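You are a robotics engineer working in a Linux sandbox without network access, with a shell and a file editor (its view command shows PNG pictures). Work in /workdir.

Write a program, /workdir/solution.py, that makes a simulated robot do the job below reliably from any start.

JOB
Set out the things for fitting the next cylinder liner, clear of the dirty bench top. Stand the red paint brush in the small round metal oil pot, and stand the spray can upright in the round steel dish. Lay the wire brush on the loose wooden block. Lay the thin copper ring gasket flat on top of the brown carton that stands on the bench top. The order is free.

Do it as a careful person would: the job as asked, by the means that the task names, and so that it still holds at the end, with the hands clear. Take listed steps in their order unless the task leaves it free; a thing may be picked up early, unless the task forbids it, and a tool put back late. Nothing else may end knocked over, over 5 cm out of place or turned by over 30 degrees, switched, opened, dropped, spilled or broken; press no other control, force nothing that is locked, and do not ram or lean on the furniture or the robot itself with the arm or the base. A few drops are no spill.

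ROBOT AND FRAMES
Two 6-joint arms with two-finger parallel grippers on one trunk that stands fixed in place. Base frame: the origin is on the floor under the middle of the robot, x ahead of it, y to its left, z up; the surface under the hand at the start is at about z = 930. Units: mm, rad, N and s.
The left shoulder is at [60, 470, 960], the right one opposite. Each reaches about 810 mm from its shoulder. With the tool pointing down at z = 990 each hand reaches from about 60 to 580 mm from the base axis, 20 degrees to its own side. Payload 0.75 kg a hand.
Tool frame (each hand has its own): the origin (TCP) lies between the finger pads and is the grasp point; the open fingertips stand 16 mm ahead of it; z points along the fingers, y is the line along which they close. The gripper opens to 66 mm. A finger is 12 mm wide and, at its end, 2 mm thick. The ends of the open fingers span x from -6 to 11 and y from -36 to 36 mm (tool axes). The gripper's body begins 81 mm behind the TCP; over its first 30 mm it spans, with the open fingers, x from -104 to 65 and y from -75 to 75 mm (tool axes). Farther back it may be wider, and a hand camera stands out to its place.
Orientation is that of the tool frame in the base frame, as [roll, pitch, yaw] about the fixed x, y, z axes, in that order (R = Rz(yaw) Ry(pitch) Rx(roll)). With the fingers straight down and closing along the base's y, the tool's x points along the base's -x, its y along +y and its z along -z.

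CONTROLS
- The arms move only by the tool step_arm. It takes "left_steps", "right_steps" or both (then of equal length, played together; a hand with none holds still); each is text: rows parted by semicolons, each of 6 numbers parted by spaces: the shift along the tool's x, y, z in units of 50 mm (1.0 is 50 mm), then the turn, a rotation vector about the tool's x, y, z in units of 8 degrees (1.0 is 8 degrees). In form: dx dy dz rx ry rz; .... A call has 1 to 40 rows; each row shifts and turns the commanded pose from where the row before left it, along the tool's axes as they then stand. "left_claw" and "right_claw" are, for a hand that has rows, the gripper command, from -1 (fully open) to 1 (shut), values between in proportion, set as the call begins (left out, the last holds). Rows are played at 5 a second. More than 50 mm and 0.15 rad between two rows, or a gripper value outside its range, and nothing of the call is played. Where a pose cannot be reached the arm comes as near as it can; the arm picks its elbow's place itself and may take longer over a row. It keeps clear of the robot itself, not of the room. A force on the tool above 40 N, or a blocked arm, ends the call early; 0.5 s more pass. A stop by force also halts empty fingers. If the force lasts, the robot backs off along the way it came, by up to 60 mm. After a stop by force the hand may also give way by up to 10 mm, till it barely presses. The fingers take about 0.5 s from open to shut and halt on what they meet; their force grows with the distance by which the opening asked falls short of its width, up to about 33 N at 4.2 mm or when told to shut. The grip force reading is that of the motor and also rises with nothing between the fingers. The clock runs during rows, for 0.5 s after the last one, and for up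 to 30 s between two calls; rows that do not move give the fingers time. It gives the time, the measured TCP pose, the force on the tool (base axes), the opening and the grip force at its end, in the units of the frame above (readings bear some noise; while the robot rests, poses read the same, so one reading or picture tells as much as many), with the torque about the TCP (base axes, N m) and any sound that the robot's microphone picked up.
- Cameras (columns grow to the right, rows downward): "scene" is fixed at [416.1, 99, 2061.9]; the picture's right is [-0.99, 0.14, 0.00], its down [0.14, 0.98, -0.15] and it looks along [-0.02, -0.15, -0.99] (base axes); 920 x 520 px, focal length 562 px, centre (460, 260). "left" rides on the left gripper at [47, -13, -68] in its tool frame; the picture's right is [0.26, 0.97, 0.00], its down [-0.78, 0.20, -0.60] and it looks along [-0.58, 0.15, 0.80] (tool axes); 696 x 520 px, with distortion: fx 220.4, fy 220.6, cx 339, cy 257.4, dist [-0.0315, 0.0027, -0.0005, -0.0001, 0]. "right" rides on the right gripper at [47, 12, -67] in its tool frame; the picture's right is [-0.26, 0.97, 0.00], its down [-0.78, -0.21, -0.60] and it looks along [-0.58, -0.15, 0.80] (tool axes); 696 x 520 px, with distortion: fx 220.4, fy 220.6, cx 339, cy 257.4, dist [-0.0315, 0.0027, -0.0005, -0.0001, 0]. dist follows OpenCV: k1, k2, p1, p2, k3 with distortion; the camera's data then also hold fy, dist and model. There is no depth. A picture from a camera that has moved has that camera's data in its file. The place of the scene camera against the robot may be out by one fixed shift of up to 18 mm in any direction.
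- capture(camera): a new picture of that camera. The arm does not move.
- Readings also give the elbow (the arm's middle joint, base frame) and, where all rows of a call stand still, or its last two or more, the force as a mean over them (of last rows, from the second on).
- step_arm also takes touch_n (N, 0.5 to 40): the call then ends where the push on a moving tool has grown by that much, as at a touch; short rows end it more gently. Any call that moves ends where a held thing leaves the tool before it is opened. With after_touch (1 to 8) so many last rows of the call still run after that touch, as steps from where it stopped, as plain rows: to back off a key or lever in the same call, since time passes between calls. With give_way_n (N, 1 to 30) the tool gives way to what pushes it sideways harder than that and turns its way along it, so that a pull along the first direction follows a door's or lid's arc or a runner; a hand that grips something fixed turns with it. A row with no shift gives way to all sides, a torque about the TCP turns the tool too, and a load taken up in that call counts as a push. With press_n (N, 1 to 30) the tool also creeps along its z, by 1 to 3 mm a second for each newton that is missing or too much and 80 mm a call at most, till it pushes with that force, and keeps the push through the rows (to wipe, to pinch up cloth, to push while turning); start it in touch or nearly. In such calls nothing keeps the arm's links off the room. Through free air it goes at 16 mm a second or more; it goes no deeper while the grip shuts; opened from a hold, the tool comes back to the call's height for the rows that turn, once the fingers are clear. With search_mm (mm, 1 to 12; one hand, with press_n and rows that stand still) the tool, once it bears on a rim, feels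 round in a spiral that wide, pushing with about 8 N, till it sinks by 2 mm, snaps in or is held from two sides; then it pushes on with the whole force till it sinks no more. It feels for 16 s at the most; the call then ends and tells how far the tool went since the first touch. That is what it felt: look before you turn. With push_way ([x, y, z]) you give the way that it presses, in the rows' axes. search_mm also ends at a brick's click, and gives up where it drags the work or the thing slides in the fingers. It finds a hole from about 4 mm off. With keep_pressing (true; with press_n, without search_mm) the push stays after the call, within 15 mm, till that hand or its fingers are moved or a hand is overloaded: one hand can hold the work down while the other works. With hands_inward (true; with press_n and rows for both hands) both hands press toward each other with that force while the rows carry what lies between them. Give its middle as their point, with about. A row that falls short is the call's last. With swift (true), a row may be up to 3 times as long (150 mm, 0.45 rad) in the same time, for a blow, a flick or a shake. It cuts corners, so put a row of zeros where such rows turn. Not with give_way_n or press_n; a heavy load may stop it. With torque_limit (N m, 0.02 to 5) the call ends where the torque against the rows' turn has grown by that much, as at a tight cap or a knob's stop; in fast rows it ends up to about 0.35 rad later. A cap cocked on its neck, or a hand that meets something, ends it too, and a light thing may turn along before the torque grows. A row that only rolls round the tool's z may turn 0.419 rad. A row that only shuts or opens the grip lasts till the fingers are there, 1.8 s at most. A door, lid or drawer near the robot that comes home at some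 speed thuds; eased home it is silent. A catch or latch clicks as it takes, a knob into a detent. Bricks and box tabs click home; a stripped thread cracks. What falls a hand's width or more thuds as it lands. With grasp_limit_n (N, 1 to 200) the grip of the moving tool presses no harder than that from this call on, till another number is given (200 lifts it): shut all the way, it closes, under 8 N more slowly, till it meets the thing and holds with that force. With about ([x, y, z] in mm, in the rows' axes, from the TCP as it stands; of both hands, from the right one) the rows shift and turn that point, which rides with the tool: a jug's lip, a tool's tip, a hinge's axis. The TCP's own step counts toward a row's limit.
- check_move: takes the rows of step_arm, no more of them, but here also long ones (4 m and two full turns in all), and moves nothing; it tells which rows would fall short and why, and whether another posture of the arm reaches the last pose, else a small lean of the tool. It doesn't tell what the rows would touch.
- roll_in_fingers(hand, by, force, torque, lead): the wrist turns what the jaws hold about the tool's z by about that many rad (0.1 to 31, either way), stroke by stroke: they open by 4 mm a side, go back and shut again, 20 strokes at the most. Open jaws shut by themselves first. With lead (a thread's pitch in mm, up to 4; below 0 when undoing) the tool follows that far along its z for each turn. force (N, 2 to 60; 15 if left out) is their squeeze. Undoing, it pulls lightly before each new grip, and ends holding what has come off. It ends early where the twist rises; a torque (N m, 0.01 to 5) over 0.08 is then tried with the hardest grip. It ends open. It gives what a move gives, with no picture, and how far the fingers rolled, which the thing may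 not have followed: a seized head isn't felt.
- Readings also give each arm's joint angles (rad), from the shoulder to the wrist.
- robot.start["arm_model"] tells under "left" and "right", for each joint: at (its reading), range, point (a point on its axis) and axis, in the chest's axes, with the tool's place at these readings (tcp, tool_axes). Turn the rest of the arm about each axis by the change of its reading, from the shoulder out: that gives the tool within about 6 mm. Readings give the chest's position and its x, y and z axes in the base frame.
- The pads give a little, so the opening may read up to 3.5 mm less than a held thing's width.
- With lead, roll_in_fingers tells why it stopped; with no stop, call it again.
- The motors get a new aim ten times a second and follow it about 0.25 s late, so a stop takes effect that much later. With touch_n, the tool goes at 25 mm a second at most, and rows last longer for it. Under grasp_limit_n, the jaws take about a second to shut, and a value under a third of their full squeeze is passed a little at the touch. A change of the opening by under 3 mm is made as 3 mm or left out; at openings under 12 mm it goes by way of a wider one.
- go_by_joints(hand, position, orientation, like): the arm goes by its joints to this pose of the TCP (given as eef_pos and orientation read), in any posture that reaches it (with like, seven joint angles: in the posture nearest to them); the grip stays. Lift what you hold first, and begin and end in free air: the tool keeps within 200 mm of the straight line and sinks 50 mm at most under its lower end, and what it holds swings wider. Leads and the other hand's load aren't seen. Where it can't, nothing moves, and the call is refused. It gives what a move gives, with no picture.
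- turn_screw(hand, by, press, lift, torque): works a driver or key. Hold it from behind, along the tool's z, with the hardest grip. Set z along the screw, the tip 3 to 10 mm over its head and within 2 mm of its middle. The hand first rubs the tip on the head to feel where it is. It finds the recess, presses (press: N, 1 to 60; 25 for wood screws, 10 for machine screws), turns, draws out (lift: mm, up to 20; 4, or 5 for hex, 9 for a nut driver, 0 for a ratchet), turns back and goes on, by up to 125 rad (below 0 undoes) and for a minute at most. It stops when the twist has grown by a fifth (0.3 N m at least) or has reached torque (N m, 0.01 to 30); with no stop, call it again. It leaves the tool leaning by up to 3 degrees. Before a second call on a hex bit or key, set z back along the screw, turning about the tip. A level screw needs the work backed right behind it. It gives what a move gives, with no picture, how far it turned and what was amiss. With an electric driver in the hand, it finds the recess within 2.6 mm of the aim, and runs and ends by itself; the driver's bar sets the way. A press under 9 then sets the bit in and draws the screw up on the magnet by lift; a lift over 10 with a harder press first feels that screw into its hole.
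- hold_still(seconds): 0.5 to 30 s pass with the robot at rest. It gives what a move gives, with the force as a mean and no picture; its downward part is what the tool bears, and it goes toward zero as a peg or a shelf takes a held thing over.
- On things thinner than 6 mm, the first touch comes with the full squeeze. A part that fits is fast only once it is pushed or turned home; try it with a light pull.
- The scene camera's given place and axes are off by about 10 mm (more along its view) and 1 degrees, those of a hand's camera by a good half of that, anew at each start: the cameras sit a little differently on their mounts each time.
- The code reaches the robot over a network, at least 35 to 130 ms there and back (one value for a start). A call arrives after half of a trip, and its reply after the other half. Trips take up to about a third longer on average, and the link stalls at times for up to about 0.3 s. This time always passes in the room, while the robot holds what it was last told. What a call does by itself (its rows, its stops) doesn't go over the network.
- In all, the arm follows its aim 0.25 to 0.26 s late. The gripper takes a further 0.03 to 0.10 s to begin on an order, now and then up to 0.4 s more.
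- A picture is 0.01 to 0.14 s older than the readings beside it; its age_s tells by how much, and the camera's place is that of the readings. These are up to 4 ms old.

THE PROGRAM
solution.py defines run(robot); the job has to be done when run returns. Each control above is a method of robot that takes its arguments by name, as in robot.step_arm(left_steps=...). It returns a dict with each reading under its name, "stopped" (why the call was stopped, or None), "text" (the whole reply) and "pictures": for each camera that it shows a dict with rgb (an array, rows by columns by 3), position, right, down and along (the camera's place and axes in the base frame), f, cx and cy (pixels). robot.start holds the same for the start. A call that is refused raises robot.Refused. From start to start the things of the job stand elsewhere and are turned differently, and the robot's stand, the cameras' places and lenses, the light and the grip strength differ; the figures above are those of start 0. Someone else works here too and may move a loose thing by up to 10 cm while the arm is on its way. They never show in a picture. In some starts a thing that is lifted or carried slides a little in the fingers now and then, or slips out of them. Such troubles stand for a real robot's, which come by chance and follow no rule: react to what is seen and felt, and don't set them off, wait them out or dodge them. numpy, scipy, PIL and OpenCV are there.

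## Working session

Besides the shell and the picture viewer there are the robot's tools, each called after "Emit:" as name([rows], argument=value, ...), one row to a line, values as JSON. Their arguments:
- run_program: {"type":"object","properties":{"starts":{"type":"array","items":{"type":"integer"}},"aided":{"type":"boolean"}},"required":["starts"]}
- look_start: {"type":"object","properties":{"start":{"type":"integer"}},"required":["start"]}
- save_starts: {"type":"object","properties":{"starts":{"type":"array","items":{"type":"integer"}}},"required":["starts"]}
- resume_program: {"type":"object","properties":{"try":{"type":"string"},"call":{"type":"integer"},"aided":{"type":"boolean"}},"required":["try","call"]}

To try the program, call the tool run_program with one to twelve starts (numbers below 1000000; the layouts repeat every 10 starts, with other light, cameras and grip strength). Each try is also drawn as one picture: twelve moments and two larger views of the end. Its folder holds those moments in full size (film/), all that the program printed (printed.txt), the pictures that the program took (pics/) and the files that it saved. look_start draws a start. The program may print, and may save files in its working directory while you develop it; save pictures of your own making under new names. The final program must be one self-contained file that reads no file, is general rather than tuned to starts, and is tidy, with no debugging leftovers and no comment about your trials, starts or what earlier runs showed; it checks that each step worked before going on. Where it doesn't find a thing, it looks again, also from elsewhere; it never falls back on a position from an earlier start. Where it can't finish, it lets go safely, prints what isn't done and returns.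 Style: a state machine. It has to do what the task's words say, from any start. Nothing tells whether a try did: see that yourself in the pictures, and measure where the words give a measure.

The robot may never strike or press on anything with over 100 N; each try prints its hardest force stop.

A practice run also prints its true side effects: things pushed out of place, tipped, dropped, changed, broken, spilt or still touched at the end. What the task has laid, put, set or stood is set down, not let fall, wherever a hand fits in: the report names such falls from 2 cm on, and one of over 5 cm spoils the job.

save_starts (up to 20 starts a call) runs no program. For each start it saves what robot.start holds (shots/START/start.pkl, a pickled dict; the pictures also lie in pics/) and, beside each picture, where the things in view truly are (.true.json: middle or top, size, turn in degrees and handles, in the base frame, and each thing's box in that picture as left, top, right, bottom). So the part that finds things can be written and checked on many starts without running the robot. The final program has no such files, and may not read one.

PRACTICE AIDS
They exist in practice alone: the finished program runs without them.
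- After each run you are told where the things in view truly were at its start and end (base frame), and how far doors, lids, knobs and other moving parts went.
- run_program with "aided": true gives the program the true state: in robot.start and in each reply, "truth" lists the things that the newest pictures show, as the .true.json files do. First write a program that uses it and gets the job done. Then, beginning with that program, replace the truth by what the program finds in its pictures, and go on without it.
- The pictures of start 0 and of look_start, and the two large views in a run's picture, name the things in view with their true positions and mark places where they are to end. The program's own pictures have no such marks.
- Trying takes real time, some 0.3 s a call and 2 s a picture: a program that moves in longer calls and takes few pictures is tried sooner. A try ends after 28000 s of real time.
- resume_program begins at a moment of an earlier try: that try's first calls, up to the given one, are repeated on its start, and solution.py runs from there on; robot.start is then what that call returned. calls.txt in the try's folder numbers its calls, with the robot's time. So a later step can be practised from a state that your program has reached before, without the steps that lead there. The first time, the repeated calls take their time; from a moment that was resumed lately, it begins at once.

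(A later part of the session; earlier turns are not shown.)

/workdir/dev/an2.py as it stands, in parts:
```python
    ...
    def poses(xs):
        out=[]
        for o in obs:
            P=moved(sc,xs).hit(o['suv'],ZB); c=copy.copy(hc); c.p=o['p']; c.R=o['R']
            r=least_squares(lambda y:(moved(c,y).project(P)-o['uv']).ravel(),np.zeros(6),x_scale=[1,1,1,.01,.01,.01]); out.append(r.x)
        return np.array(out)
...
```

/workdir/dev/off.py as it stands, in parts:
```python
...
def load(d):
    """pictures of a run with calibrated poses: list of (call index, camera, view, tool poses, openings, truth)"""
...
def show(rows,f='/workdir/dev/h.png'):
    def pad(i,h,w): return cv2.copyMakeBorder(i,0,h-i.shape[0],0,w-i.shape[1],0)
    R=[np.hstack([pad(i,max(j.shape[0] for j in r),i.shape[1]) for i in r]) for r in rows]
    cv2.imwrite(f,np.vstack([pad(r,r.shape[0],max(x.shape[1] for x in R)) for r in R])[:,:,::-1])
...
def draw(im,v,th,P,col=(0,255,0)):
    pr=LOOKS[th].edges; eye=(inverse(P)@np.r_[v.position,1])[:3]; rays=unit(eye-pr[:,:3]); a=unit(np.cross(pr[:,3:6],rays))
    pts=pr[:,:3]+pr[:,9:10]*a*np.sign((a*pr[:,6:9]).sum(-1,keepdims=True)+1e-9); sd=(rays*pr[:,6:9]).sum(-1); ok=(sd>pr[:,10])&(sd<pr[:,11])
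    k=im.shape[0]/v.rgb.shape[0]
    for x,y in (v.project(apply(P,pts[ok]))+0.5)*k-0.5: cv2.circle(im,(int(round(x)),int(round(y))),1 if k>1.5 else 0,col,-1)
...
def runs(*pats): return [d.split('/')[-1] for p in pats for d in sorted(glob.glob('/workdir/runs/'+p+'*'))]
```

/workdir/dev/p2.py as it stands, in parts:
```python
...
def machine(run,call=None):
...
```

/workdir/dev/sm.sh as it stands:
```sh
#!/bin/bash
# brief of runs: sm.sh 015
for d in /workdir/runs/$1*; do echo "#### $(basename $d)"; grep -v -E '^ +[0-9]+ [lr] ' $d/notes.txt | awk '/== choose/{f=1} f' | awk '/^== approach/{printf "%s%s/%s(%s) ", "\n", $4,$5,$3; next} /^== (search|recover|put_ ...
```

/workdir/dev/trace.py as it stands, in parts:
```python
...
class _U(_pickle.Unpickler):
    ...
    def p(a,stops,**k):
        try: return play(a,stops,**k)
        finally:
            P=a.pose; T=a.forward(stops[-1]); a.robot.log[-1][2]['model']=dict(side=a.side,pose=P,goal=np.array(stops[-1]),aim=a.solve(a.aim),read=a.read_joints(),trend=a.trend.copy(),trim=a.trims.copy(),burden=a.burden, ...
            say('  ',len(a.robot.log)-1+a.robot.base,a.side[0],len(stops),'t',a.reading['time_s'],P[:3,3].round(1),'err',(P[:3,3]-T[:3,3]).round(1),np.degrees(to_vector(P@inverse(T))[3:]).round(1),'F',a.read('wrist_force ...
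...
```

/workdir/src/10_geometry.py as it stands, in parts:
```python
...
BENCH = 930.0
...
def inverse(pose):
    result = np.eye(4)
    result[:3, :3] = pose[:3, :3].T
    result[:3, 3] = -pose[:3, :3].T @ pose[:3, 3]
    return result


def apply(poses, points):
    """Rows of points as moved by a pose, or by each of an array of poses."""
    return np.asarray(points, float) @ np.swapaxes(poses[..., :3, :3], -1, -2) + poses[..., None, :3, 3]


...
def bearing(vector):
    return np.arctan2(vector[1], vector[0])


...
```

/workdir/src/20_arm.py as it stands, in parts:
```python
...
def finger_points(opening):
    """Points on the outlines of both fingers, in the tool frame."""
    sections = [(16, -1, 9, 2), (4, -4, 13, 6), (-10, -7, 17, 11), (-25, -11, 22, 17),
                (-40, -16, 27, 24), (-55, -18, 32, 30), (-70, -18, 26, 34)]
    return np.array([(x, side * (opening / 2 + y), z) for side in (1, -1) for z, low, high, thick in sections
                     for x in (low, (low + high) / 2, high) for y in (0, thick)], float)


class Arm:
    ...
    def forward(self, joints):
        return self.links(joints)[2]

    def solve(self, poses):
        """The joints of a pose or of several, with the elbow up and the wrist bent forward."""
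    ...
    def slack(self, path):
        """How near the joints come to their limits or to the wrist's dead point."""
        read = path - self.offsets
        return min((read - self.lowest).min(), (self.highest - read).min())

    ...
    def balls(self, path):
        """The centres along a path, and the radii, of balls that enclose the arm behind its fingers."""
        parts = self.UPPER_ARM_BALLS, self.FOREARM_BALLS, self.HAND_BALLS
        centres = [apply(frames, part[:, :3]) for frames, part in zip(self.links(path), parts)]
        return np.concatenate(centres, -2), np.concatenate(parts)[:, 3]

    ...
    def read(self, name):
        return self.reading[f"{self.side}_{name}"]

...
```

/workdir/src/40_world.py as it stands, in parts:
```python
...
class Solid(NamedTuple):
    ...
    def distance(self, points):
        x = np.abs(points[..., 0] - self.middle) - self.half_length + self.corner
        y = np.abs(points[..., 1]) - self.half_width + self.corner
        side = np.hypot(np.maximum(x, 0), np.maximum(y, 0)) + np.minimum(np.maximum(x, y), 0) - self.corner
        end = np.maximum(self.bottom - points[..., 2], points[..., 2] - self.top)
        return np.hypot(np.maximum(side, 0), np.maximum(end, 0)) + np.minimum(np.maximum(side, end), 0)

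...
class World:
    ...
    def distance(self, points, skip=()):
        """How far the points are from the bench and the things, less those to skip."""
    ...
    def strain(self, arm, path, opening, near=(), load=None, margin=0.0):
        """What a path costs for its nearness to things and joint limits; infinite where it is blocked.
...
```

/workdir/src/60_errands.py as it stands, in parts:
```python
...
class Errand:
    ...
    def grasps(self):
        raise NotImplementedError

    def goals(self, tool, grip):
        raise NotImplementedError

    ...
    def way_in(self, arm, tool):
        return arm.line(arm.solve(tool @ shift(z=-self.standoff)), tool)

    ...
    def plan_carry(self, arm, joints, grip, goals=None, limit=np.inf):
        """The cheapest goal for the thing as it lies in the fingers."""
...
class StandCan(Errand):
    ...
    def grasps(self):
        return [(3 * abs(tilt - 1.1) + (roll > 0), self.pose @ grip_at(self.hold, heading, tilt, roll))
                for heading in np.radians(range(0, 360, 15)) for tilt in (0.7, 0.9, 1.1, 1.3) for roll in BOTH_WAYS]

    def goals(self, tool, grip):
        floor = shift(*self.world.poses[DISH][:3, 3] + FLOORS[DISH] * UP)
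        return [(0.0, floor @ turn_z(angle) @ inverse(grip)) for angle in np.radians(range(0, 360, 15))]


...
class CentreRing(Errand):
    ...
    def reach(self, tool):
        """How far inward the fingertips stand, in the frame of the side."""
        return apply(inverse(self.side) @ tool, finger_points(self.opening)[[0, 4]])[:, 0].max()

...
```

Emit:
run_program(starts=[30,33,38,39,31,32,34,35,36,37], aided=true)

```text
start 30: the program ran to its end; ended at 411 s after 190 calls; force stops 0; side effects: none; picture: runs/017_start30/film.png
truly, at the start (base frame, mm): paint brush middle [347.0, -174.0, 937.0], turned 7.0 degrees; oil pot middle [565.0, -173.0, 960.0], turned 83.0 degrees; spray can middle [415.0, -399.0, 1029.0], turned 47.0 degrees; steel parts dish middle [559.0, -346.0, 951.0], turned -3.0 degrees; wire brush middle [490.0, 290.0, 950.0], turned 0.0 degrees; wooden block middle [545.0, 171.0, 950.0], turned 161.0 degrees; copper gasket middle [380.0, 0.0, 931.0], turned -90.0 degrees; liner seals box middle [590.0, 0.0, 965.0], turned -90.0 degrees; spray button middle [416.0, -399.0, 1138.0], slid to -0.0 (shut 0.0, open 4.0); spanner drawer middle [421.0, -335.0, 800.0], slid to 0.0 (shut 0.0, open 340.0); head nut middle [550.0, -470.0, 940.0], turned -90.0 degrees
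truly, at the end (base frame, mm): paint brush middle [601.0, -182.0, 1022.0], turned 166.0 degrees; oil pot middle [570.0, -173.0, 960.0], turned 84.0 degrees; spray can middle [557.0, -343.0, 1044.0], turned 57.0 degrees; steel parts dish middle [559.0, -346.0, 951.0], turned -3.0 degrees; wire brush middle [530.0, 178.0, 990.0], turned -18.0 degrees; wooden block middle [545.0, 171.0, 950.0], turned 161.0 degrees; copper gasket middle [587.0, 0.0, 1001.0], turned -95.0 degrees; liner seals box middle [590.0, 0.0, 965.0], turned -90.0 degrees; rubber mallet middle [350.0, -750.0, 959.0], turned -90.0 degrees; vice jaw middle [254.0, -990.0, 1000.0], slid to 0.0 (shut 0.0, open 80.0); vice screw bar middle [180.0, -990.0, 976.0], turned to 0.0 degrees (shut 0.0, open 200.0)
truly, parts that move: spray button slides from 0 (shut) to 4 (open) mm: -0 at the start, -0 to -0 on the way, -0 at the end; spanner drawer slides from 0 (shut) to 340 (open) mm: 0 at the start, 0 to 0 on the way, 0 at the end; vice jaw slides from 0 (shut) to 80 (open) mm: 0 at the start, 0 to 0 on the way, 0 at the end; gauge plunger slides from 0 (shut) to 10 (open) mm: 2 at the start, 2 to 2 on the way, 2 at the end; reel drum turns from 0 (shut) to 360 (open) degrees: -0 at the start, -0 to -0 on the way, -0 at the end; vice screw bar turns from 0 (shut) to 200 (open) degrees: 0 at the start, 0 to 0 on the way, 0 at the end

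start 33: the program ran to its end; ended at 384 s after 185 calls; force stops 0; side effects: none; picture: runs/017_start33/film.png
truly, at the start (base frame, mm): paint brush middle [290.0, -91.0, 937.0], turned 107.0 degrees; oil pot middle [476.0, -23.0, 960.0], turned -61.0 degrees; spray can middle [351.0, -263.0, 1029.0], turned 143.0 degrees; steel parts dish middle [564.0, -197.0, 951.0], turned 2.0 degrees; wire brush middle [446.0, 498.0, 950.0], turned -34.0 degrees; wooden block middle [508.0, 351.0, 950.0], turned -7.0 degrees; copper gasket middle [309.0, 154.0, 931.0], turned 10.0 degrees; liner seals box middle [540.0, 150.0, 965.0], turned -90.0 degrees; spray button middle [351.0, -262.0, 1138.0], slid to -0.0 (shut 0.0, open 4.0); rubber mallet middle [300.0, -600.0, 959.0], turned -90.0 degrees; head nut middle [506.0, -464.0, 940.0], turned -39.0 degrees; head nut middle [500.0, -416.0, 940.0], turned -56.0 degrees; head nut middle [506.0, -368.0, 940.0], turned -73.0 degrees; exhaust valve middle [575.0, -420.0, 1024.0], turned -90.0 degrees; head nut middle [500.0, -320.0, 940.0], turned -90.0 degrees; inlet valve middle [575.0, -330.0, 1024.0], turned -90.0 degrees
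truly, at the end (base frame, mm): paint brush middle [507.0, -3.0, 1022.0], turned -149.0 degrees; oil pot middle [480.0, -20.0, 960.0], turned -63.0 degrees; spray can middle [562.0, -196.0, 1043.0], turned 163.0 degrees; steel parts dish middle [564.0, -197.0, 951.0], turned 2.0 degrees; wire brush middle [495.0, 353.0, 990.0], turned -7.0 degrees; wooden block middle [508.0, 351.0, 950.0], turned -7.0 degrees; copper gasket middle [537.0, 151.0, 1001.0], turned 8.0 degrees; liner seals box middle [541.0, 150.0, 965.0], turned -90.0 degrees; vice jaw middle [205.0, -840.0, 1000.0], slid to 0.0 (shut 0.0, open 80.0); vice screw bar middle [130.0, -840.0, 976.0], turned to 0.0 degrees (shut 0.0, open 200.0); rubber mallet middle [300.0, -600.0, 959.0], turned -90.0 degrees
truly, parts that move: spray button slides from 0 (shut) to 4 (open) mm: -0 at the start, -0 to -0 on the way, -0 at the end; vice jaw slides from 0 (shut) to 80 (open) mm: 0 at the start, 0 to 0 on the way, 0 at the end; vice screw bar turns from 0 (shut) to 200 (open) degrees: 0 at the start, 0 to 0 on the way, 0 at the end; gauge plunger slides from 0 (shut) to 10 (open) mm: 2 at the start, 2 to 2 on the way, 2 at the end; spanner drawer slides from 0 (shut) to 340 (open) mm: 0 at the start, 0 to 0 on the way, 0 at the end; reel drum turns from 0 (shut) to 360 (open) degrees: -0 at the start, -0 to -0 on the way, -0 at the end

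start 38: the program ran to its end; ended at 401 s after 191 calls; force stops 0; side effects: none; picture: runs/017_start38/film.png
truly, at the start (base frame, mm): paint brush middle [406.0, -269.0, 937.0], turned -87.0 degrees; oil pot middle [578.0, -180.0, 960.0], turned 32.0 degrees; spray can middle [346.0, -494.0, 1029.0], turned -119.0 degrees; steel parts dish middle [587.0, -349.0, 951.0], turned -17.0 degrees; wire brush middle [518.0, 402.0, 950.0], turned -67.0 degrees; wooden block middle [561.0, 172.0, 950.0], turned 179.0 degrees; copper gasket middle [380.0, 0.0, 931.0], turned -90.0 degrees; liner seals box middle [590.0, 0.0, 965.0], turned -90.0 degrees; spray button middle [345.0, -494.0, 1138.0], slid to -0.0 (shut 0.0, open 4.0); spanner drawer middle [422.0, -335.0, 800.0], slid to 0.0 (shut 0.0, open 340.0); head nut middle [550.0, -470.0, 940.0], turned -90.0 degrees
truly, at the end (base frame, mm): paint brush middle [616.0, -191.0, 1022.0], turned 166.0 degrees; oil pot middle [585.0, -182.0, 960.0], turned 32.0 degrees; spray can middle [586.0, -349.0, 1043.0], turned -69.0 degrees; steel parts dish middle [587.0, -349.0, 951.0], turned -17.0 degrees; wire brush middle [548.0, 172.0, 990.0], turned 0.0 degrees; wooden block middle [561.0, 172.0, 950.0], turned 179.0 degrees; copper gasket middle [587.0, 2.0, 1001.0], turned -92.0 degrees; liner seals box middle [590.0, 0.0, 965.0], turned -90.0 degrees; rubber mallet middle [350.0, -750.0, 959.0], turned -90.0 degrees; vice jaw middle [255.0, -990.0, 1000.0], slid to 0.0 (shut 0.0, open 80.0); vice screw bar middle [180.0, -990.0, 976.0], turned to 0.0 degrees (shut 0.0, open 200.0)
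truly, parts that move: spray button slides from 0 (shut) to 4 (open) mm: -0 at the start, -0 to -0 on the way, -0 at the end; spanner drawer slides from 0 (shut) to 340 (open) mm: 0 at the start, 0 to 0 on the way, 0 at the end; lamp switch turns from -12 (shut) to 12 (open) degrees: 12 at the start, 12 to 12 on the way, 12 at the end; vice jaw slides from 0 (shut) to 80 (open) mm: 0 at the start, 0 to 0 on the way, 0 at the end; vice screw bar turns from 0 (shut) to 200 (open) degrees: 0 at the start, 0 to 0 on the way, 0 at the end; gauge plunger slides from 0 (shut) to 10 (open) mm: 2 at the start, 2 to 2 on the way, 2 at the end; reel drum turns from 0 (shut) to 360 (open) degrees: -0 at the start, -0 to -0 on the way, -0 at the end

start 39: the program ran to its end; ended at 400 s after 187 calls; force stops 0; side effects: none; picture: runs/017_start39/film.png
truly, at the start (base frame, mm): paint brush middle [305.0, -107.0, 937.0], turned -31.0 degrees; oil pot middle [473.0, -21.0, 960.0], turned 150.0 degrees; spray can middle [403.0, -355.0, 1029.0], turned -138.0 degrees; steel parts dish middle [502.0, -174.0, 951.0], turned 5.0 degrees; wire brush middle [461.0, 443.0, 950.0], turned -24.0 degrees; wooden block middle [542.0, 294.0, 950.0], turned -5.0 degrees; copper gasket middle [330.0, 150.0, 931.0], turned -90.0 degrees; liner seals box middle [540.0, 150.0, 965.0], turned -90.0 degrees; spray button middle [402.0, -355.0, 1138.0], slid to -0.0 (shut 0.0, open 4.0); rubber mallet middle [300.0, -600.0, 959.0], turned -90.0 degrees; head nut middle [506.0, -464.0, 940.0], turned -39.0 degrees; head nut middle [500.0, -416.0, 940.0], turned -56.0 degrees; head nut middle [506.0, -368.0, 940.0], turned -73.0 degrees; exhaust valve middle [575.0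, -420.0, 1024.0], turned -90.0 degrees; head nut middle [500.0, -320.0, 940.0], turned -90.0 degrees; inlet valve middle [575.0, -330.0, 1024.0], turned -90.0 degrees
truly, at the end (base frame, mm): paint brush middle [508.0, -8.0, 1022.0], turned -163.0 degrees; oil pot middle [477.0, -18.0, 960.0], turned 150.0 degrees; spray can middle [501.0, -175.0, 1043.0], turned -111.0 degrees; steel parts dish middle [502.0, -174.0, 951.0], turned 5.0 degrees; wire brush middle [529.0, 295.0, 990.0], turned -6.0 degrees; wooden block middle [542.0, 294.0, 950.0], turned -5.0 degrees; copper gasket middle [535.0, 150.0, 1001.0], turned -90.0 degrees; liner seals box middle [540.0, 150.0, 965.0], turned -90.0 degrees; vice jaw middle [205.0, -840.0, 1000.0], slid to 0.0 (shut 0.0, open 80.0); vice screw bar middle [130.0, -840.0, 976.0], turned to 0.0 degrees (shut 0.0, open 200.0); rubber mallet middle [300.0, -600.0, 959.0], turned -90.0 degrees
truly, parts that move: spray button slides from 0 (shut) to 4 (open) mm: -0 at the start, -0 to -0 on the way, -0 at the end; vice jaw slides from 0 (shut) to 80 (open) mm: 0 at the start, 0 to 0 on the way, 0 at the end; vice screw bar turns from 0 (shut) to 200 (open) degrees: 0 at the start, 0 to 0 on the way, 0 at the end; gauge plunger slides from 0 (shut) to 10 (open) mm: 2 at the start, 2 to 2 on the way, 2 at the end; spanner drawer slides from 0 (shut) to 340 (open) mm: 0 at the start, 0 to 0 on the way, 0 at the end; reel drum turns from 0 (shut) to 360 (open) degrees: -0 at the start, -0 to -0 on the way, -0 at the end

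start 31: the program ran to its end; ended at 373 s after 175 calls; force stops 0; side effects: none; picture: runs/017_start31/film.png
truly, at the start (base frame, mm): paint brush middle [429.0, -106.0, 937.0], turned 161.0 degrees; oil pot middle [619.0, -125.0, 960.0], turned 107.0 degrees; spray can middle [371.0, -293.0, 1029.0], turned -1.0 degrees; steel parts dish middle [617.0, -276.0, 951.0], turned -6.0 degrees; wire brush middle [593.0, 390.0, 950.0], turned 110.0 degrees; wooden block middle [600.0, 170.0, 950.0], turned 0.0 degrees; copper gasket middle [430.0, 50.0, 931.0], turned -90.0 degrees; liner seals box middle [640.0, 50.0, 965.0], turned -90.0 degrees; spray button middle [372.0, -294.0, 1138.0], slid to -0.0 (shut 0.0, open 4.0)
truly, at the end (base frame, mm): paint brush middle [447.0, -20.0, 937.0], turned 159.0 degrees; oil pot middle [619.0, -125.0, 960.0], turned 107.0 degrees; spray can middle [617.0, -275.0, 1043.0], turned 22.0 degrees; steel parts dish middle [617.0, -276.0, 951.0], turned -6.0 degrees; wire brush middle [614.0, 173.0, 990.0], turned 180.0 degrees; wooden block middle [600.0, 170.0, 950.0], turned 0.0 degrees; copper gasket middle [633.0, 53.0, 1001.0], turned -91.0 degrees; liner seals box middle [640.0, 50.0, 965.0], turned -90.0 degrees; vice screw bar middle [230.0, -940.0, 976.0], turned to 0.0 degrees (shut 0.0, open 200.0); vice jaw middle [304.0, -940.0, 1000.0], slid to 0.0 (shut 0.0, open 80.0); rubber mallet middle [400.0, -700.0, 959.0], turned -90.0 degrees
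truly, parts that move: spray button slides from 0 (shut) to 4 (open) mm: -0 at the start, -0 to -0 on the way, -0 at the end; vice jaw slides from 0 (shut) to 80 (open) mm: 0 at the start, 0 to 0 on the way, 0 at the end; vice screw bar turns from 0 (shut) to 200 (open) degrees: 0 at the start, 0 to 0 on the way, 0 at the end; spanner drawer slides from 0 (shut) to 340 (open) mm: 0 at the start, 0 to 0 on the way, 0 at the end; reel drum turns from 0 (shut) to 360 (open) degrees: -0 at the start, -0 to -0 on the way, -0 at the end; gauge plunger slides from 0 (shut) to 10 (open) mm: 2 at the start, 2 to 2 on the way, 2 at the end
Not done: the paint brush is not in its place at the oil pot.

start 32: the program ran to its end; ended at 404 s after 196 calls; force stops 0; side effects: none; picture: runs/017_start32/film.png
truly, at the start (base frame, mm): paint brush middle [325.0, -168.0, 937.0], turned 104.0 degrees; oil pot middle [572.0, -28.0, 960.0], turned 106.0 degrees; spray can middle [259.0, -303.0, 1029.0], turned -1.0 degrees; steel parts dish middle [505.0, -191.0, 951.0], turned -81.0 degrees; wire brush middle [453.0, 528.0, 950.0], turned -6.0 degrees; wooden block middle [539.0, 297.0, 950.0], turned 177.0 degrees; copper gasket middle [330.0, 150.0, 931.0], turned -90.0 degrees; liner seals box middle [540.0, 150.0, 965.0], turned -90.0 degrees; spray button middle [260.0, -304.0, 1138.0], slid to -0.0 (shut 0.0, open 4.0); rubber mallet middle [300.0, -600.0, 959.0], turned -90.0 degrees; head nut middle [506.0, -464.0, 940.0], turned -39.0 degrees; head nut middle [500.0, -416.0, 940.0], turned -56.0 degrees; head nut middle [506.0, -368.0, 940.0], turned -73.0 degrees; exhaust valve middle [575.0, -420.0, 1024.0], turned -90.0 degrees; head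 nut middle [500.0, -320.0, 940.0], turned -90.0 degrees; inlet valve middle [575.0, -330.0, 1024.0], turned -90.0 degrees
truly, at the end (base frame, mm): paint brush middle [530.0, -39.0, 1022.0], turned 16.0 degrees; oil pot middle [560.0, -31.0, 960.0], turned 107.0 degrees; spray can middle [506.0, -190.0, 1044.0], turned 3.0 degrees; steel parts dish middle [505.0, -191.0, 951.0], turned -81.0 degrees; wire brush middle [526.0, 296.0, 990.0], turned -3.0 degrees; wooden block middle [539.0, 297.0, 950.0], turned 177.0 degrees; copper gasket middle [535.0, 150.0, 1001.0], turned -94.0 degrees; liner seals box middle [540.0, 150.0, 965.0], turned -90.0 degrees; vice jaw middle [205.0, -840.0, 1000.0], slid to 0.0 (shut 0.0, open 80.0); vice screw bar middle [130.0, -840.0, 976.0], turned to 0.0 degrees (shut 0.0, open 200.0); rubber mallet middle [300.0, -600.0, 959.0], turned -90.0 degrees
truly, parts that move: spray button slides from 0 (shut) to 4 (open) mm: -0 at the start, -0 to -0 on the way, -0 at the end; vice jaw slides from 0 (shut) to 80 (open) mm: 0 at the start, 0 to 0 on the way, 0 at the end; gauge plunger slides from 0 (shut) to 10 (open) mm: 2 at the start, 2 to 2 on the way, 2 at the end; reel drum turns from 0 (shut) to 360 (open) degrees: -0 at the start, -0 to -0 on the way, -0 at the end; vice screw bar turns from 0 (shut) to 200 (open) degrees: 0 at the start, 0 to 0 on the way, 0 at the end; spanner drawer slides from 0 (shut) to 340 (open) mm: 0 at the start, 0 to 0 on the way, 0 at the end

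start 34: the program ran to its end; ended at 382 s after 175 calls; force stops 0; side effects: none; picture: runs/017_start34/film.png
truly, at the start (base frame, mm): paint brush middle [340.0, -78.0, 937.0], turned -112.0 degrees; oil pot middle [536.0, -24.0, 960.0], turned -42.0 degrees; spray can middle [353.0, -342.0, 1029.0], turned -146.0 degrees; steel parts dish middle [501.0, -193.0, 951.0], turned -95.0 degrees; wire brush middle [488.0, 468.0, 950.0], turned -119.0 degrees; wooden block middle [500.0, 270.0, 950.0], turned 0.0 degrees; copper gasket middle [330.0, 150.0, 931.0], turned -90.0 degrees; liner seals box middle [540.0, 150.0, 965.0], turned -90.0 degrees; spray button middle [352.0, -342.0, 1138.0], slid to -0.0 (shut 0.0, open 4.0); head nut middle [506.0, -464.0, 940.0], turned -39.0 degrees; head nut middle [500.0, -416.0, 940.0], turned -56.0 degrees; rubber mallet middle [300.0, -600.0, 959.0], turned -90.0 degrees; head nut middle [506.0, -368.0, 940.0], turned -73.0 degrees; exhaust valve middle [575.0, -420.0, 1024.0], turned -90.0 degrees; head nut middle [500.0, -320.0, 940.0], turned -90.0 degrees; inlet valve middle [575.0, -330.0, 1024.0], turned -90.0 degrees
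truly, at the end (base frame, mm): paint brush middle [500.0, -13.0, 1022.0], turned -14.0 degrees; oil pot middle [531.0, -21.0, 960.0], turned -42.0 degrees; spray can middle [498.0, -191.0, 1043.0], turned -125.0 degrees; steel parts dish middle [501.0, -193.0, 951.0], turned -95.0 degrees; wire brush middle [488.0, 468.0, 950.0], turned -119.0 degrees; wooden block middle [500.0, 270.0, 950.0], turned 0.0 degrees; copper gasket middle [537.0, 149.0, 1001.0], turned -91.0 degrees; liner seals box middle [540.0, 150.0, 965.0], turned -90.0 degrees; vice jaw middle [205.0, -840.0, 1000.0], slid to 0.0 (shut 0.0, open 80.0); vice screw bar middle [130.0, -840.0, 976.0], turned to 0.0 degrees (shut 0.0, open 200.0); rubber mallet middle [300.0, -600.0, 959.0], turned -90.0 degrees
truly, parts that move: spray button slides from 0 (shut) to 4 (open) mm: -0 at the start, -0 to -0 on the way, -0 at the end; vice jaw slides from 0 (shut) to 80 (open) mm: 0 at the start, 0 to 0 on the way, 0 at the end; vice screw bar turns from 0 (shut) to 200 (open) degrees: 0 at the start, 0 to 0 on the way, 0 at the end; gauge plunger slides from 0 (shut) to 10 (open) mm: 2 at the start, 2 to 2 on the way, 2 at the end; spanner drawer slides from 0 (shut) to 340 (open) mm: 0 at the start, 0 to 0 on the way, 0 at the end
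Not done: the wire brush is not in its place at the wooden block.

start 35: the program ran to its end; ended at 387 s after 185 calls; force stops 0; side effects: none; picture: runs/017_start35/film.png
truly, at the start (base frame, mm): paint brush middle [387.0, -183.0, 937.0], turned -9.0 degrees; oil pot middle [609.0, -184.0, 960.0], turned -157.0 degrees; spray can middle [364.0, -288.0, 1029.0], turned -92.0 degrees; steel parts dish middle [568.0, -340.0, 951.0], turned -169.0 degrees; wire brush middle [543.0, 352.0, 950.0], turned -55.0 degrees; wooden block middle [573.0, 165.0, 950.0], turned -180.0 degrees; copper gasket middle [380.0, 0.0, 931.0], turned -90.0 degrees; liner seals box middle [590.0, 0.0, 965.0], turned -90.0 degrees; spray button middle [363.0, -289.0, 1138.0], slid to -0.0 (shut 0.0, open 4.0)
truly, at the end (base frame, mm): paint brush middle [644.0, -194.0, 1022.0], turned 166.0 degrees; oil pot middle [614.0, -186.0, 960.0], turned -155.0 degrees; spray can middle [569.0, -334.0, 1043.0], turned -80.0 degrees; steel parts dish middle [568.0, -340.0, 951.0], turned -169.0 degrees; wire brush middle [553.0, 165.0, 990.0], turned 0.0 degrees; wooden block middle [573.0, 165.0, 950.0], turned -180.0 degrees; copper gasket middle [585.0, 1.0, 1001.0], turned -93.0 degrees; liner seals box middle [590.0, 0.0, 965.0], turned -90.0 degrees; rubber mallet middle [350.0, -750.0, 959.0], turned -90.0 degrees; vice jaw middle [254.0, -990.0, 1000.0], slid to 0.0 (shut 0.0, open 80.0); vice screw bar middle [180.0, -990.0, 976.0], turned to 0.0 degrees (shut 0.0, open 200.0)
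truly, parts that move: spray button slides from 0 (shut) to 4 (open) mm: -0 at the start, -0 to -0 on the way, -0 at the end; lamp switch turns from -12 (shut) to 12 (open) degrees: 12 at the start, 12 to 12 on the way, 12 at the end; vice jaw slides from 0 (shut) to 80 (open) mm: 0 at the start, 0 to 0 on the way, 0 at the end; vice screw bar turns from 0 (shut) to 200 (open) degrees: 0 at the start, 0 to 0 on the way, 0 at the end; gauge plunger slides from 0 (shut) to 10 (open) mm: 2 at the start, 2 to 2 on the way, 2 at the end; spanner drawer slides from 0 (shut) to 340 (open) mm: 0 at the start, 0 to 0 on the way, 0 at the end; reel drum turns from 0 (shut) to 360 (open) degrees: -0 at the start, -0 to -0 on the way, -0 at the end

start 36: the program ran to its end; ended at 391 s after 192 calls; force stops 0; side effects: none; picture: runs/017_start36/film.png
truly, at the start (base frame, mm): paint brush middle [398.0, -163.0, 937.0], turned 32.0 degrees; oil pot middle [578.0, -113.0, 960.0], turned 108.0 degrees; spray can middle [439.0, -387.0, 1029.0], turned 178.0 degrees; steel parts dish middle [652.0, -297.0, 951.0], turned 165.0 degrees; wire brush middle [579.0, 416.0, 950.0], turned -77.0 degrees; wooden block middle [584.0, 203.0, 950.0], turned 178.0 degrees; copper gasket middle [399.0, 12.0, 931.0], turned 0.0 degrees; liner seals box middle [640.0, 50.0, 965.0], turned -90.0 degrees; spray button middle [438.0, -387.0, 1138.0], slid to -0.0 (shut 0.0, open 4.0)
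truly, at the end (base frame, mm): paint brush middle [599.0, -83.0, 1022.0], turned -120.0 degrees; oil pot middle [582.0, -110.0, 960.0], turned 107.0 degrees; spray can middle [653.0, -295.0, 1043.0], turned -156.0 degrees; steel parts dish middle [652.0, -297.0, 951.0], turned 165.0 degrees; wire brush middle [563.0, 210.0, 990.0], turned -5.0 degrees; wooden block middle [584.0, 203.0, 950.0], turned 178.0 degrees; copper gasket middle [639.0, 52.0, 1001.0], turned -1.0 degrees; liner seals box middle [640.0, 50.0, 965.0], turned -90.0 degrees; vice screw bar middle [230.0, -940.0, 976.0], turned to 0.0 degrees (shut 0.0, open 200.0); vice jaw middle [304.0, -940.0, 1000.0], slid to 0.0 (shut 0.0, open 80.0); rubber mallet middle [400.0, -700.0, 959.0], turned -90.0 degrees
truly, parts that move: spray button slides from 0 (shut) to 4 (open) mm: -0 at the start, -0 to -0 on the way, -0 at the end; vice jaw slides from 0 (shut) to 80 (open) mm: 0 at the start, 0 to 0 on the way, 0 at the end; vice screw bar turns from 0 (shut) to 200 (open) degrees: 0 at the start, 0 to 0 on the way, 0 at the end; spanner drawer slides from 0 (shut) to 340 (open) mm: 0 at the start, 0 to 0 on the way, 0 at the end; reel drum turns from 0 (shut) to 360 (open) degrees: -0 at the start, -0 to -0 on the way, -0 at the end; gauge plunger slides from 0 (shut) to 10 (open) mm: 2 at the start, 2 to 2 on the way, 2 at the end

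start 37: the program ran to its end; ended at 441 s after 207 calls; force stops 0; side effects: none; picture: runs/017_start37/film.png
truly, at the start (base frame, mm): paint brush middle [330.0, -282.0, 937.0], turned -99.0 degrees; oil pot middle [690.0, -158.0, 960.0], turned -8.0 degrees; spray can middle [409.0, -451.0, 1029.0], turned -5.0 degrees; steel parts dish middle [591.0, -353.0, 951.0], turned -97.0 degrees; wire brush middle [499.0, 268.0, 950.0], turned 14.0 degrees; wooden block middle [550.0, 120.0, 950.0], turned 0.0 degrees; copper gasket middle [380.0, 0.0, 931.0], turned -90.0 degrees; liner seals box middle [590.0, 0.0, 965.0], turned -90.0 degrees; spray button middle [410.0, -452.0, 1138.0], slid to -0.0 (shut 0.0, open 4.0); spanner drawer middle [422.0, -335.0, 800.0], slid to 0.0 (shut 0.0, open 340.0); head nut middle [550.0, -470.0, 940.0], turned -90.0 degrees
truly, at the end (base frame, mm): paint brush middle [654.0, -157.0, 1022.0], turned 0.0 degrees; oil pot middle [687.0, -158.0, 960.0], turned -7.0 degrees; spray can middle [589.0, -348.0, 1044.0], turned 38.0 degrees; steel parts dish middle [591.0, -353.0, 951.0], turned -97.0 degrees; wire brush middle [534.0, 117.0, 990.0], turned 8.0 degrees; wooden block middle [550.0, 120.0, 950.0], turned 0.0 degrees; copper gasket middle [585.0, -3.0, 1001.0], turned -55.0 degrees; liner seals box middle [590.0, 0.0, 965.0], turned -90.0 degrees; rubber mallet middle [350.0, -750.0, 959.0], turned -90.0 degrees; vice jaw middle [255.0, -990.0, 1000.0], slid to 0.0 (shut 0.0, open 80.0); vice screw bar middle [180.0, -990.0, 976.0], turned to 0.0 degrees (shut 0.0, open 200.0)
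truly, parts that move: spray button slides from 0 (shut) to 4 (open) mm: -0 at the start, -0 to -0 on the way, -0 at the end; spanner drawer slides from 0 (shut) to 340 (open) mm: 0 at the start, 0 to 0 on the way, 0 at the end; vice jaw slides from 0 (shut) to 80 (open) mm: 0 at the start, 0 to 0 on the way, 0 at the end; lamp switch turns from -12 (shut) to 12 (open) degrees: 12 at the start, 12 to 12 on the way, 12 at the end; vice screw bar turns from 0 (shut) to 200 (open) degrees: 0 at the start, 0 to 0 on the way, 0 at the end; gauge plunger slides from 0 (shut) to 10 (open) mm: 2 at the start, 2 to 2 on the way, 2 at the end; reel drum turns from 0 (shut) to 360 (open) degrees: -0 at the start, -0 to -0 on the way, -0 at the end
```

```bash
cd /workdir && dev/sm.sh 017; cat dev/p3.py; cat dev/p2.py
```

```text
#### 017_start30

StandCan/right(45) 
LayWireBrush/left(72) 
DrawRingOut/left(100) 
LayRing/right(118) 
CentreRing/left(145) 
StandPaintBrush/right(164) 
      find m -0.05 moved 0 oil pot [565, -170, 960] yaw 0 tilt 0  ERR [0, 3, 0] true yaw 83.0 tilt 0 z [930.0, 990.0]
      find m 0.24 moved 18 paint brush [601, -165, 1023] yaw 148 tilt 95  ERR [0, 17, 1] true yaw 166.0 tilt 85 z [934.0, 1110.0]
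cpu 73.061818749
#### 017_start31

StandCan/right(45) 
LayWireBrush/left(71) 
      find m -0.02 moved 0 wooden block [599, 163, 950] yaw -1 tilt 0  ERR [-1, -7, 0] true yaw 0.0 tilt 0 z [930.0, 970.0]
DrawRingOut/left(99) 
      find m -0.01 moved 0 wooden block [599, 163, 950] yaw -1 tilt 0  ERR [-1, -7, 0] true yaw 0.0 tilt 0 z [930.0, 970.0]
LayRing/left(115) 
      find m -0.02 moved 0 wooden block [599, 163, 950] yaw -1 tilt 0  ERR [-1, -7, 0] true yaw 0.0 tilt 0 z [930.0, 970.0]
CentreRing/left(143) 
      find m -0.02 moved 0 wooden block [599, 163, 950] yaw -1 tilt 0  ERR [-1, -7, 0] true yaw 0.0 tilt 0 z [930.0, 970.0]
      find m 0.51 moved 15 copper ring [631, 47, 1001] yaw -2 tilt 0  ERR [-2, -6, 0] true yaw -91.0 tilt 0 z [1000.0, 1002.0]
StandPaintBrush/right(163) 
      find m 0.50 moved 90 paint brush [446, -25, 936] yaw 158 tilt 0  ERR [-1, -5, 0] true yaw 159.0 tilt 0 z [930.0, 943.0]
      find m -0.02 moved 0 wooden block [599, 163, 950] yaw -1 tilt 0  ERR [-1, -7, 0] true yaw 0.0 tilt 0 z [930.0, 970.0]
cpu 70.716921493
#### 017_start32

StandCan/right(45) 
LayWireBrush/left(72) 
LayWireBrush/left(84) 
DrawRingOut/left(108) 
LayRing/left(125) 
CentreRing/left(152) 
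      find m 0.56 moved 13 copper ring [541, 142, 1001] yaw -1 tilt 0  ERR [6, -8, 0] true yaw -94.0 tilt 0 z [1000.0, 1002.0]
StandPaintBrush/right(169) 
      find m 0.21 moved 26 paint brush [527, -40, 1022] yaw -1 tilt 87  ERR [-3, -1, 0] true yaw 16.0 tilt 94 z [934.0, 1110.0]
cpu 78.093797412
#### 017_start33

StandCan/right(45) 
LayWireBrush/left(72) 
DrawRingOut/left(98) 
LayRing/left(112) 
CentreRing/left(139) 
StandPaintBrush/right(158) 
      find m 0.23 moved 14 paint brush [509, 0, 1022] yaw -90 tilt 91  ERR [2, 3, 0] true yaw -149.0 tilt 86 z [934.0, 1110.0]
cpu 73.412401639
#### 017_start34

StandCan/right(45) 
DrawRingOut/left(73) 
LayRing/left(90) 
CentreRing/left(117) 
StandPaintBrush/left(134) 
      find m 0.31 moved 94 paint brush [378, 8, 936] yaw -110 tilt 0  ERR [-4, 3, 0] true yaw -111.0 tilt 0 z [930.0, 943.0]
StandPaintBrush/left(147) 
      find m 0.23 moved 13 paint brush [497, -13, 1022] yaw 6 tilt 94  ERR [-3, 0, 0] true yaw -14.0 tilt 94 z [934.0, 1110.0]
cpu 70.256411156
#### 017_start35

StandCan/right(45) 
LayWireBrush/left(71) 
DrawRingOut/right(98) 
      find m 0.44 moved 56 copper ring [274, 1, 931] yaw 0 tilt 0  ERR [3, 0, 0] true yaw -92.0 tilt 0 z [930.0, 932.0]
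LayRing/right(115) 
CentreRing/right(140) 
StandPaintBrush/right(159) 
      find m 0.23 moved 18 paint brush [643, -191, 1023] yaw 121 tilt 83  ERR [-1, 3, 1] true yaw 166.0 tilt 87 z [934.0, 1110.0]
cpu 74.253976772
#### 017_start36

StandCan/right(45) 
LayWireBrush/left(74) 
DrawRingOut/left(101) 
LayRing/left(118) 
CentreRing/left(146) 
StandPaintBrush/right(165) 
      find m 0.20 moved 17 paint brush [607, -79, 1022] yaw -133 tilt 89  ERR [8, 4, 0] true yaw -120.0 tilt 86 z [934.0, 1110.0]
cpu 71.501911629
#### 017_start37

StandCan/right(46) 
LayWireBrush/left(75) 
      find m 0.20 moved 27 wire brush [532, 117, 990] yaw 8 tilt 0  ERR [-2, 0, 0] true yaw 8.0 tilt 0 z [970.0, 1010.0]
DrawRingOut/right(100) 
LayRing/right(116) 
CentreRing/right(144) 
CentreRing/right(162) 
StandPaintBrush/right(181) 
cpu 77.43922564100001
#### 017_start38

StandCan/right(45) 
LayWireBrush/left(75) 
DrawRingOut/left(99) 
LayRing/right(119) 
CentreRing/left(146) 
StandPaintBrush/right(163) 
      find m -0.02 moved 0 oil pot [579, -181, 960] yaw 0 tilt 0  ERR [1, -1, 0] true yaw 32.0 tilt 0 z [930.0, 990.0]
cpu 77.801080871
#### 017_start39

StandCan/right(46) 
LayWireBrush/left(70) 
DrawRingOut/left(94) 
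LayRing/left(109) 
CentreRing/left(135) 
      find m 0.55 moved 13 copper ring [536, 145, 1001] yaw -2 tilt 0  ERR [1, -5, 0] true yaw -90.0 tilt 0 z [1000.0, 1002.0]
StandPaintBrush/right(151) 
      find m 0.63 moved 63 paint brush [334, -65, 936] yaw -24 tilt 0  ERR [-2, -1, 0] true yaw -24.0 tilt 0 z [930.0, 943.0]
StandPaintBrush/right(159) 
cpu 83.21425198
__name__='x'; exec(open('/workdir/dev/p2.py').read())
ims=[]
for spec in sys.argv[1:]:
    f,kind=spec.split(':'); poses,run=pickle.load(open('/tmp/fail_%s.pkl'%f,'rb')); m=machine(run); w=m.world; w.poses={BYNAME[k]:v for k,v in poses.items()}
    e=globals()[kind](w); print(spec)
    for arm in m.arms:
        for cost,tool in e.grasps():
            q=arm.solve(tool); s=arm.slack(q)
            if s>0:
                c=w.strain(arm,e.way_in(arm,tool),e.opening,(e.thing,BENCH)+e.brushes); grip=inverse(tool)@e.pose
                ce,ra=arm.balls(e.way_in(arm,tool))
                print('  ',arm.side,'cost %.1f slack %.2f strain %.1f room %.0f'%(cost,s,c,(w.distance(ce)-ra).min()),'goal slacks',np.round(sorted([arm.slack(arm.solve(g)) for _,g in e.goals(tool,grip)])[-2:],2),'carry %.1f'%e.plan_carry(arm,q,grip).cost,'reach %.1f'%w.reach(arm,e.way_in(arm,tool)[0],e.opening)[0])
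    v,g=w.clutter; im=v.rgb.copy(); im[g<1]=(255,0,0)
    for th,P in w.poses.items(): draw(im,v,th,P)
    ims.append(im)
show([[i] for i in ims])
# planning on made-up layouts: all errands in turn
exec(open('/workdir/dev/off.py').read())
import io
def machine(run,call=None):
    snaps,big=pickle.load(open('/workdir/runs/'+run+'/snaps.pkl','rb'))
    class U(pickle.Unpickler):
        def persistent_load(s,k):
            if k[0]=='robot': return None
            if k[0]=='big': return big[k[1]]
            if k[0]=='class': return globals().get(k[1])
            if k[0]=='state': return State[k[1]]
            return BYNAME[k[1]]
        def find_class(s,m,n): return globals()[n] if n in globals() and not m.startswith(('numpy','coll','scipy')) else super().find_class(m,n)
    call=call or min(c for c,v in snaps.items() if v[0]=='approach')
    m=U(io.BytesIO(snaps[call][1])).load(); m.sight.missing=[]; return m
def free(w,th,P,gap=15):
    pts=apply(P,np.r_[th.hull,LOOKS[th].edges[:,:3]])
    if th is RING: pts=np.r_[pts,apply(P,on_plane(circle(50,8),1))]
    others=[o for o in w.poses if o is not th]
    return w.distance(pts,(th,BENCH)).min()>gap and pts[:,0].min()>w.edge+8 and w.crowding(pts[None],0).max()<0.6 and all(th.solids[0].distance(apply(inverse(P)@w.poses[o],o.hull)).min()>gap for o in others)
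if __name__=='__main__':
    rng=np.random.default_rng(int(sys.argv[1])); fails=collections.Counter(); n=0
    for run in runs(*sys.argv[3:]):
        for rep in range(int(sys.argv[2])):
            m=machine(run); w=m.world; n+=1
            for th in THINGS:
                for _ in range(40):
                    r=100 if th not in FLOORS else 50; a=rng.uniform(0,7); d=rng.uniform(0.3,1)*r
                    P=shift(d*np.cos(a),d*np.sin(a))@w.poses[th]@turn_z(rng.uniform(-3.2,3.2) if th not in(BLOCK,CARTON) else rng.uniform(-.3,.3))
                    if free(w,th,P): w.poses[th]=P; break
            line=''; t=time.time(); done=set()
            for step in range(8):
                for e in m.errands():
                    if type(e) in done: continue
                    p=e.plan_grasp(m.arms)
                    if p.arm: break
                else: break
                grip=inverse(p.tool)@e.pose; c=e.plan_carry(p.arm,p.arm.solve(p.tool),grip); w.let_go(e.thing,c.tool@grip); done.add(type(e))
                line+=' %s/%s %.0f'%(type(e).__name__.replace('Brush','').replace('Stand',''),p.arm.side[0],p.cost)
            left=[e for e in m.errands() if type(e) not in done]
            for e in left: fails[type(e).__name__]+=1
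            if left or '-v' in sys.argv:
                print(run,rep,line,'LEFT',[(type(e).__name__,e.pose[:2,3].round().tolist(),round(np.degrees(bearing(e.pose[:,0]))),w.poses[e.target or CARTON][:2,3].round().tolist()) for e in left],'edge %.0f'%w.edge,flush=True)
                pickle.dump(({t.name:p for t,p in w.poses.items()},run),open('/tmp/fail_%s_%d.pkl'%(run,rep),'wb'))
    print(n,fails)
```

View /workdir/runs/017_start34/film.png

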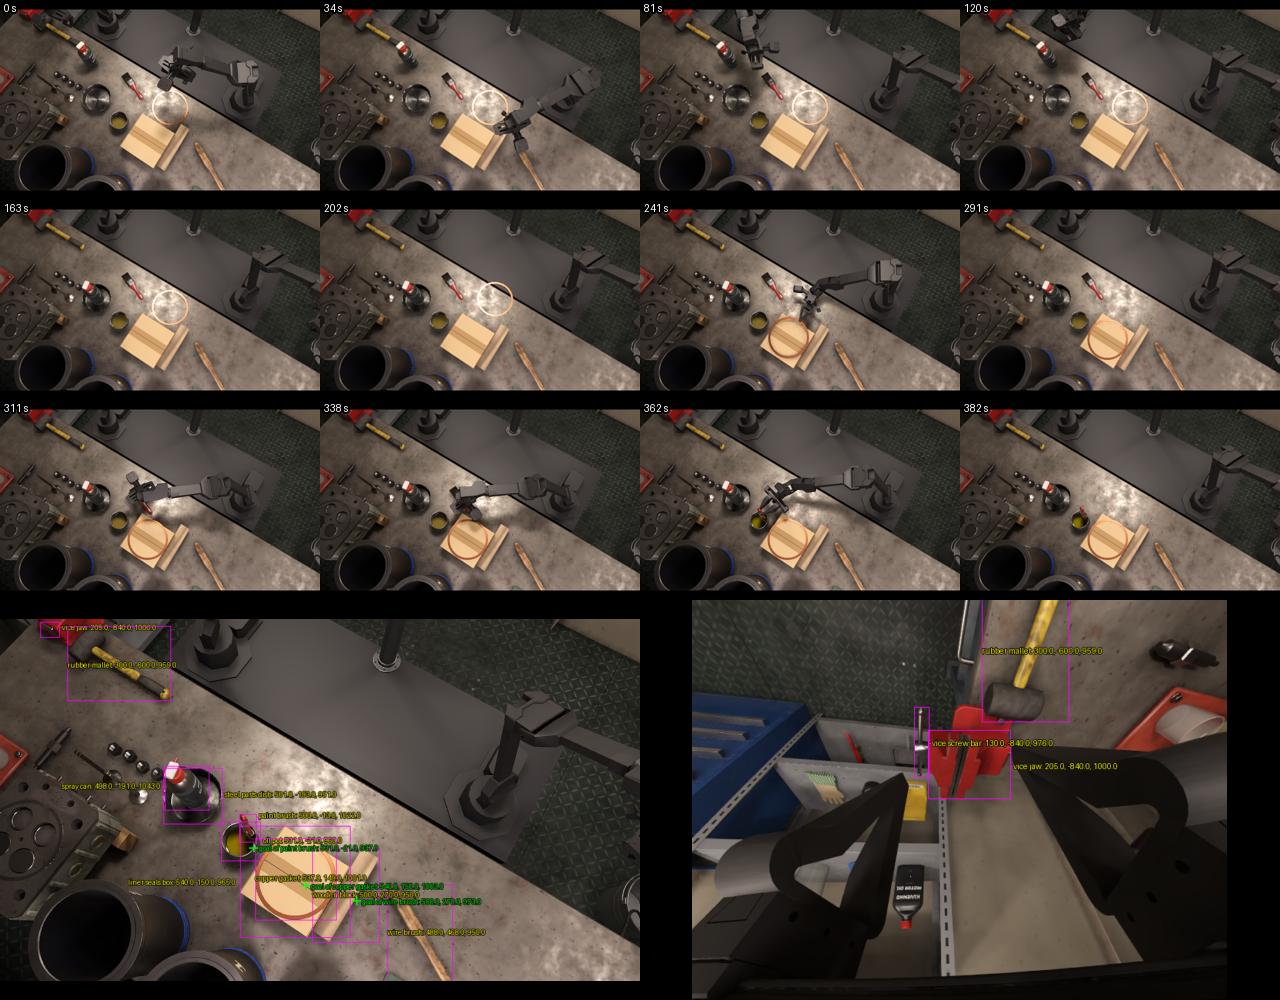

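```bash
cd /workdir && cat > dev/p4.py <<'EOF'
# why a plan fails in a run: p4.py run:call:Errand
__name__='x'; exec(open('/workdir/dev/p2.py').read())
ims=[]
for spec in sys.argv[1:]:
    run,call,kind=spec.split(':'); run=runs(run)[0]
    snaps,_=pickle.load(open('/workdir/runs/'+run+'/snaps.pkl','rb')); print({c:v[0] for c,v in snaps.items() if v[0] in('choose','finish','approach')})
    m=machine(run,int(call) if call else max(snaps)); w=m.world
    e=globals()[kind](w); print(spec,{t.name:(p[:3,3].round().tolist(),round(np.degrees(bearing(p[:,0])))) for t,p in w.poses.items()})
    for arm in m.arms:
        for cost,tool in e.grasps():
            q=arm.solve(tool); s=arm.slack(q)
            if s>-0.1:
                way=e.way_in(arm,tool)
                c=w.strain(arm,way,e.opening,(e.thing,BENCH)+e.brushes); grip=inverse(tool)@e.pose
                ce,ra=arm.balls(way)
                fr=w.distance(apply(arm.forward(way),finger_points(e.opening)),(e.thing,BENCH)+e.brushes).min()
                print('  ',arm.side,'cost %.1f slack %.2f/%.2f strain %.1f room %.0f fingers %.0f'%(cost,s,arm.slack(way),c,(w.distance(ce)-ra).min(),fr),'goal slacks',np.round(sorted([arm.slack(arm.solve(g)) for _,g in e.goals(tool,grip)])[-2:],2),'carry %.1f'%e.plan_carry(arm,q,grip).cost,'reach %.1f'%w.reach(arm,way[0],e.opening)[0])
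    v,g=w.clutter; im=v.rgb.copy(); im[g<1]=(255,0,0)
    for th,P in w.poses.items(): draw(im,v,th,P)
    ims.append(im)
show([[i] for i in ims])
EOF
python3 dev/p4.py 017/34::LayWireBrush 017/31::StandPaintBrush
```

```text
Traceback (most recent call last):
  File "/workdir/dev/p4.py", line 5, in <module>
    run,call,kind=spec.split(':'); run=runs(run)[0]
                                       ~~~~~~~~~^^^
IndexError: list index out of range
```

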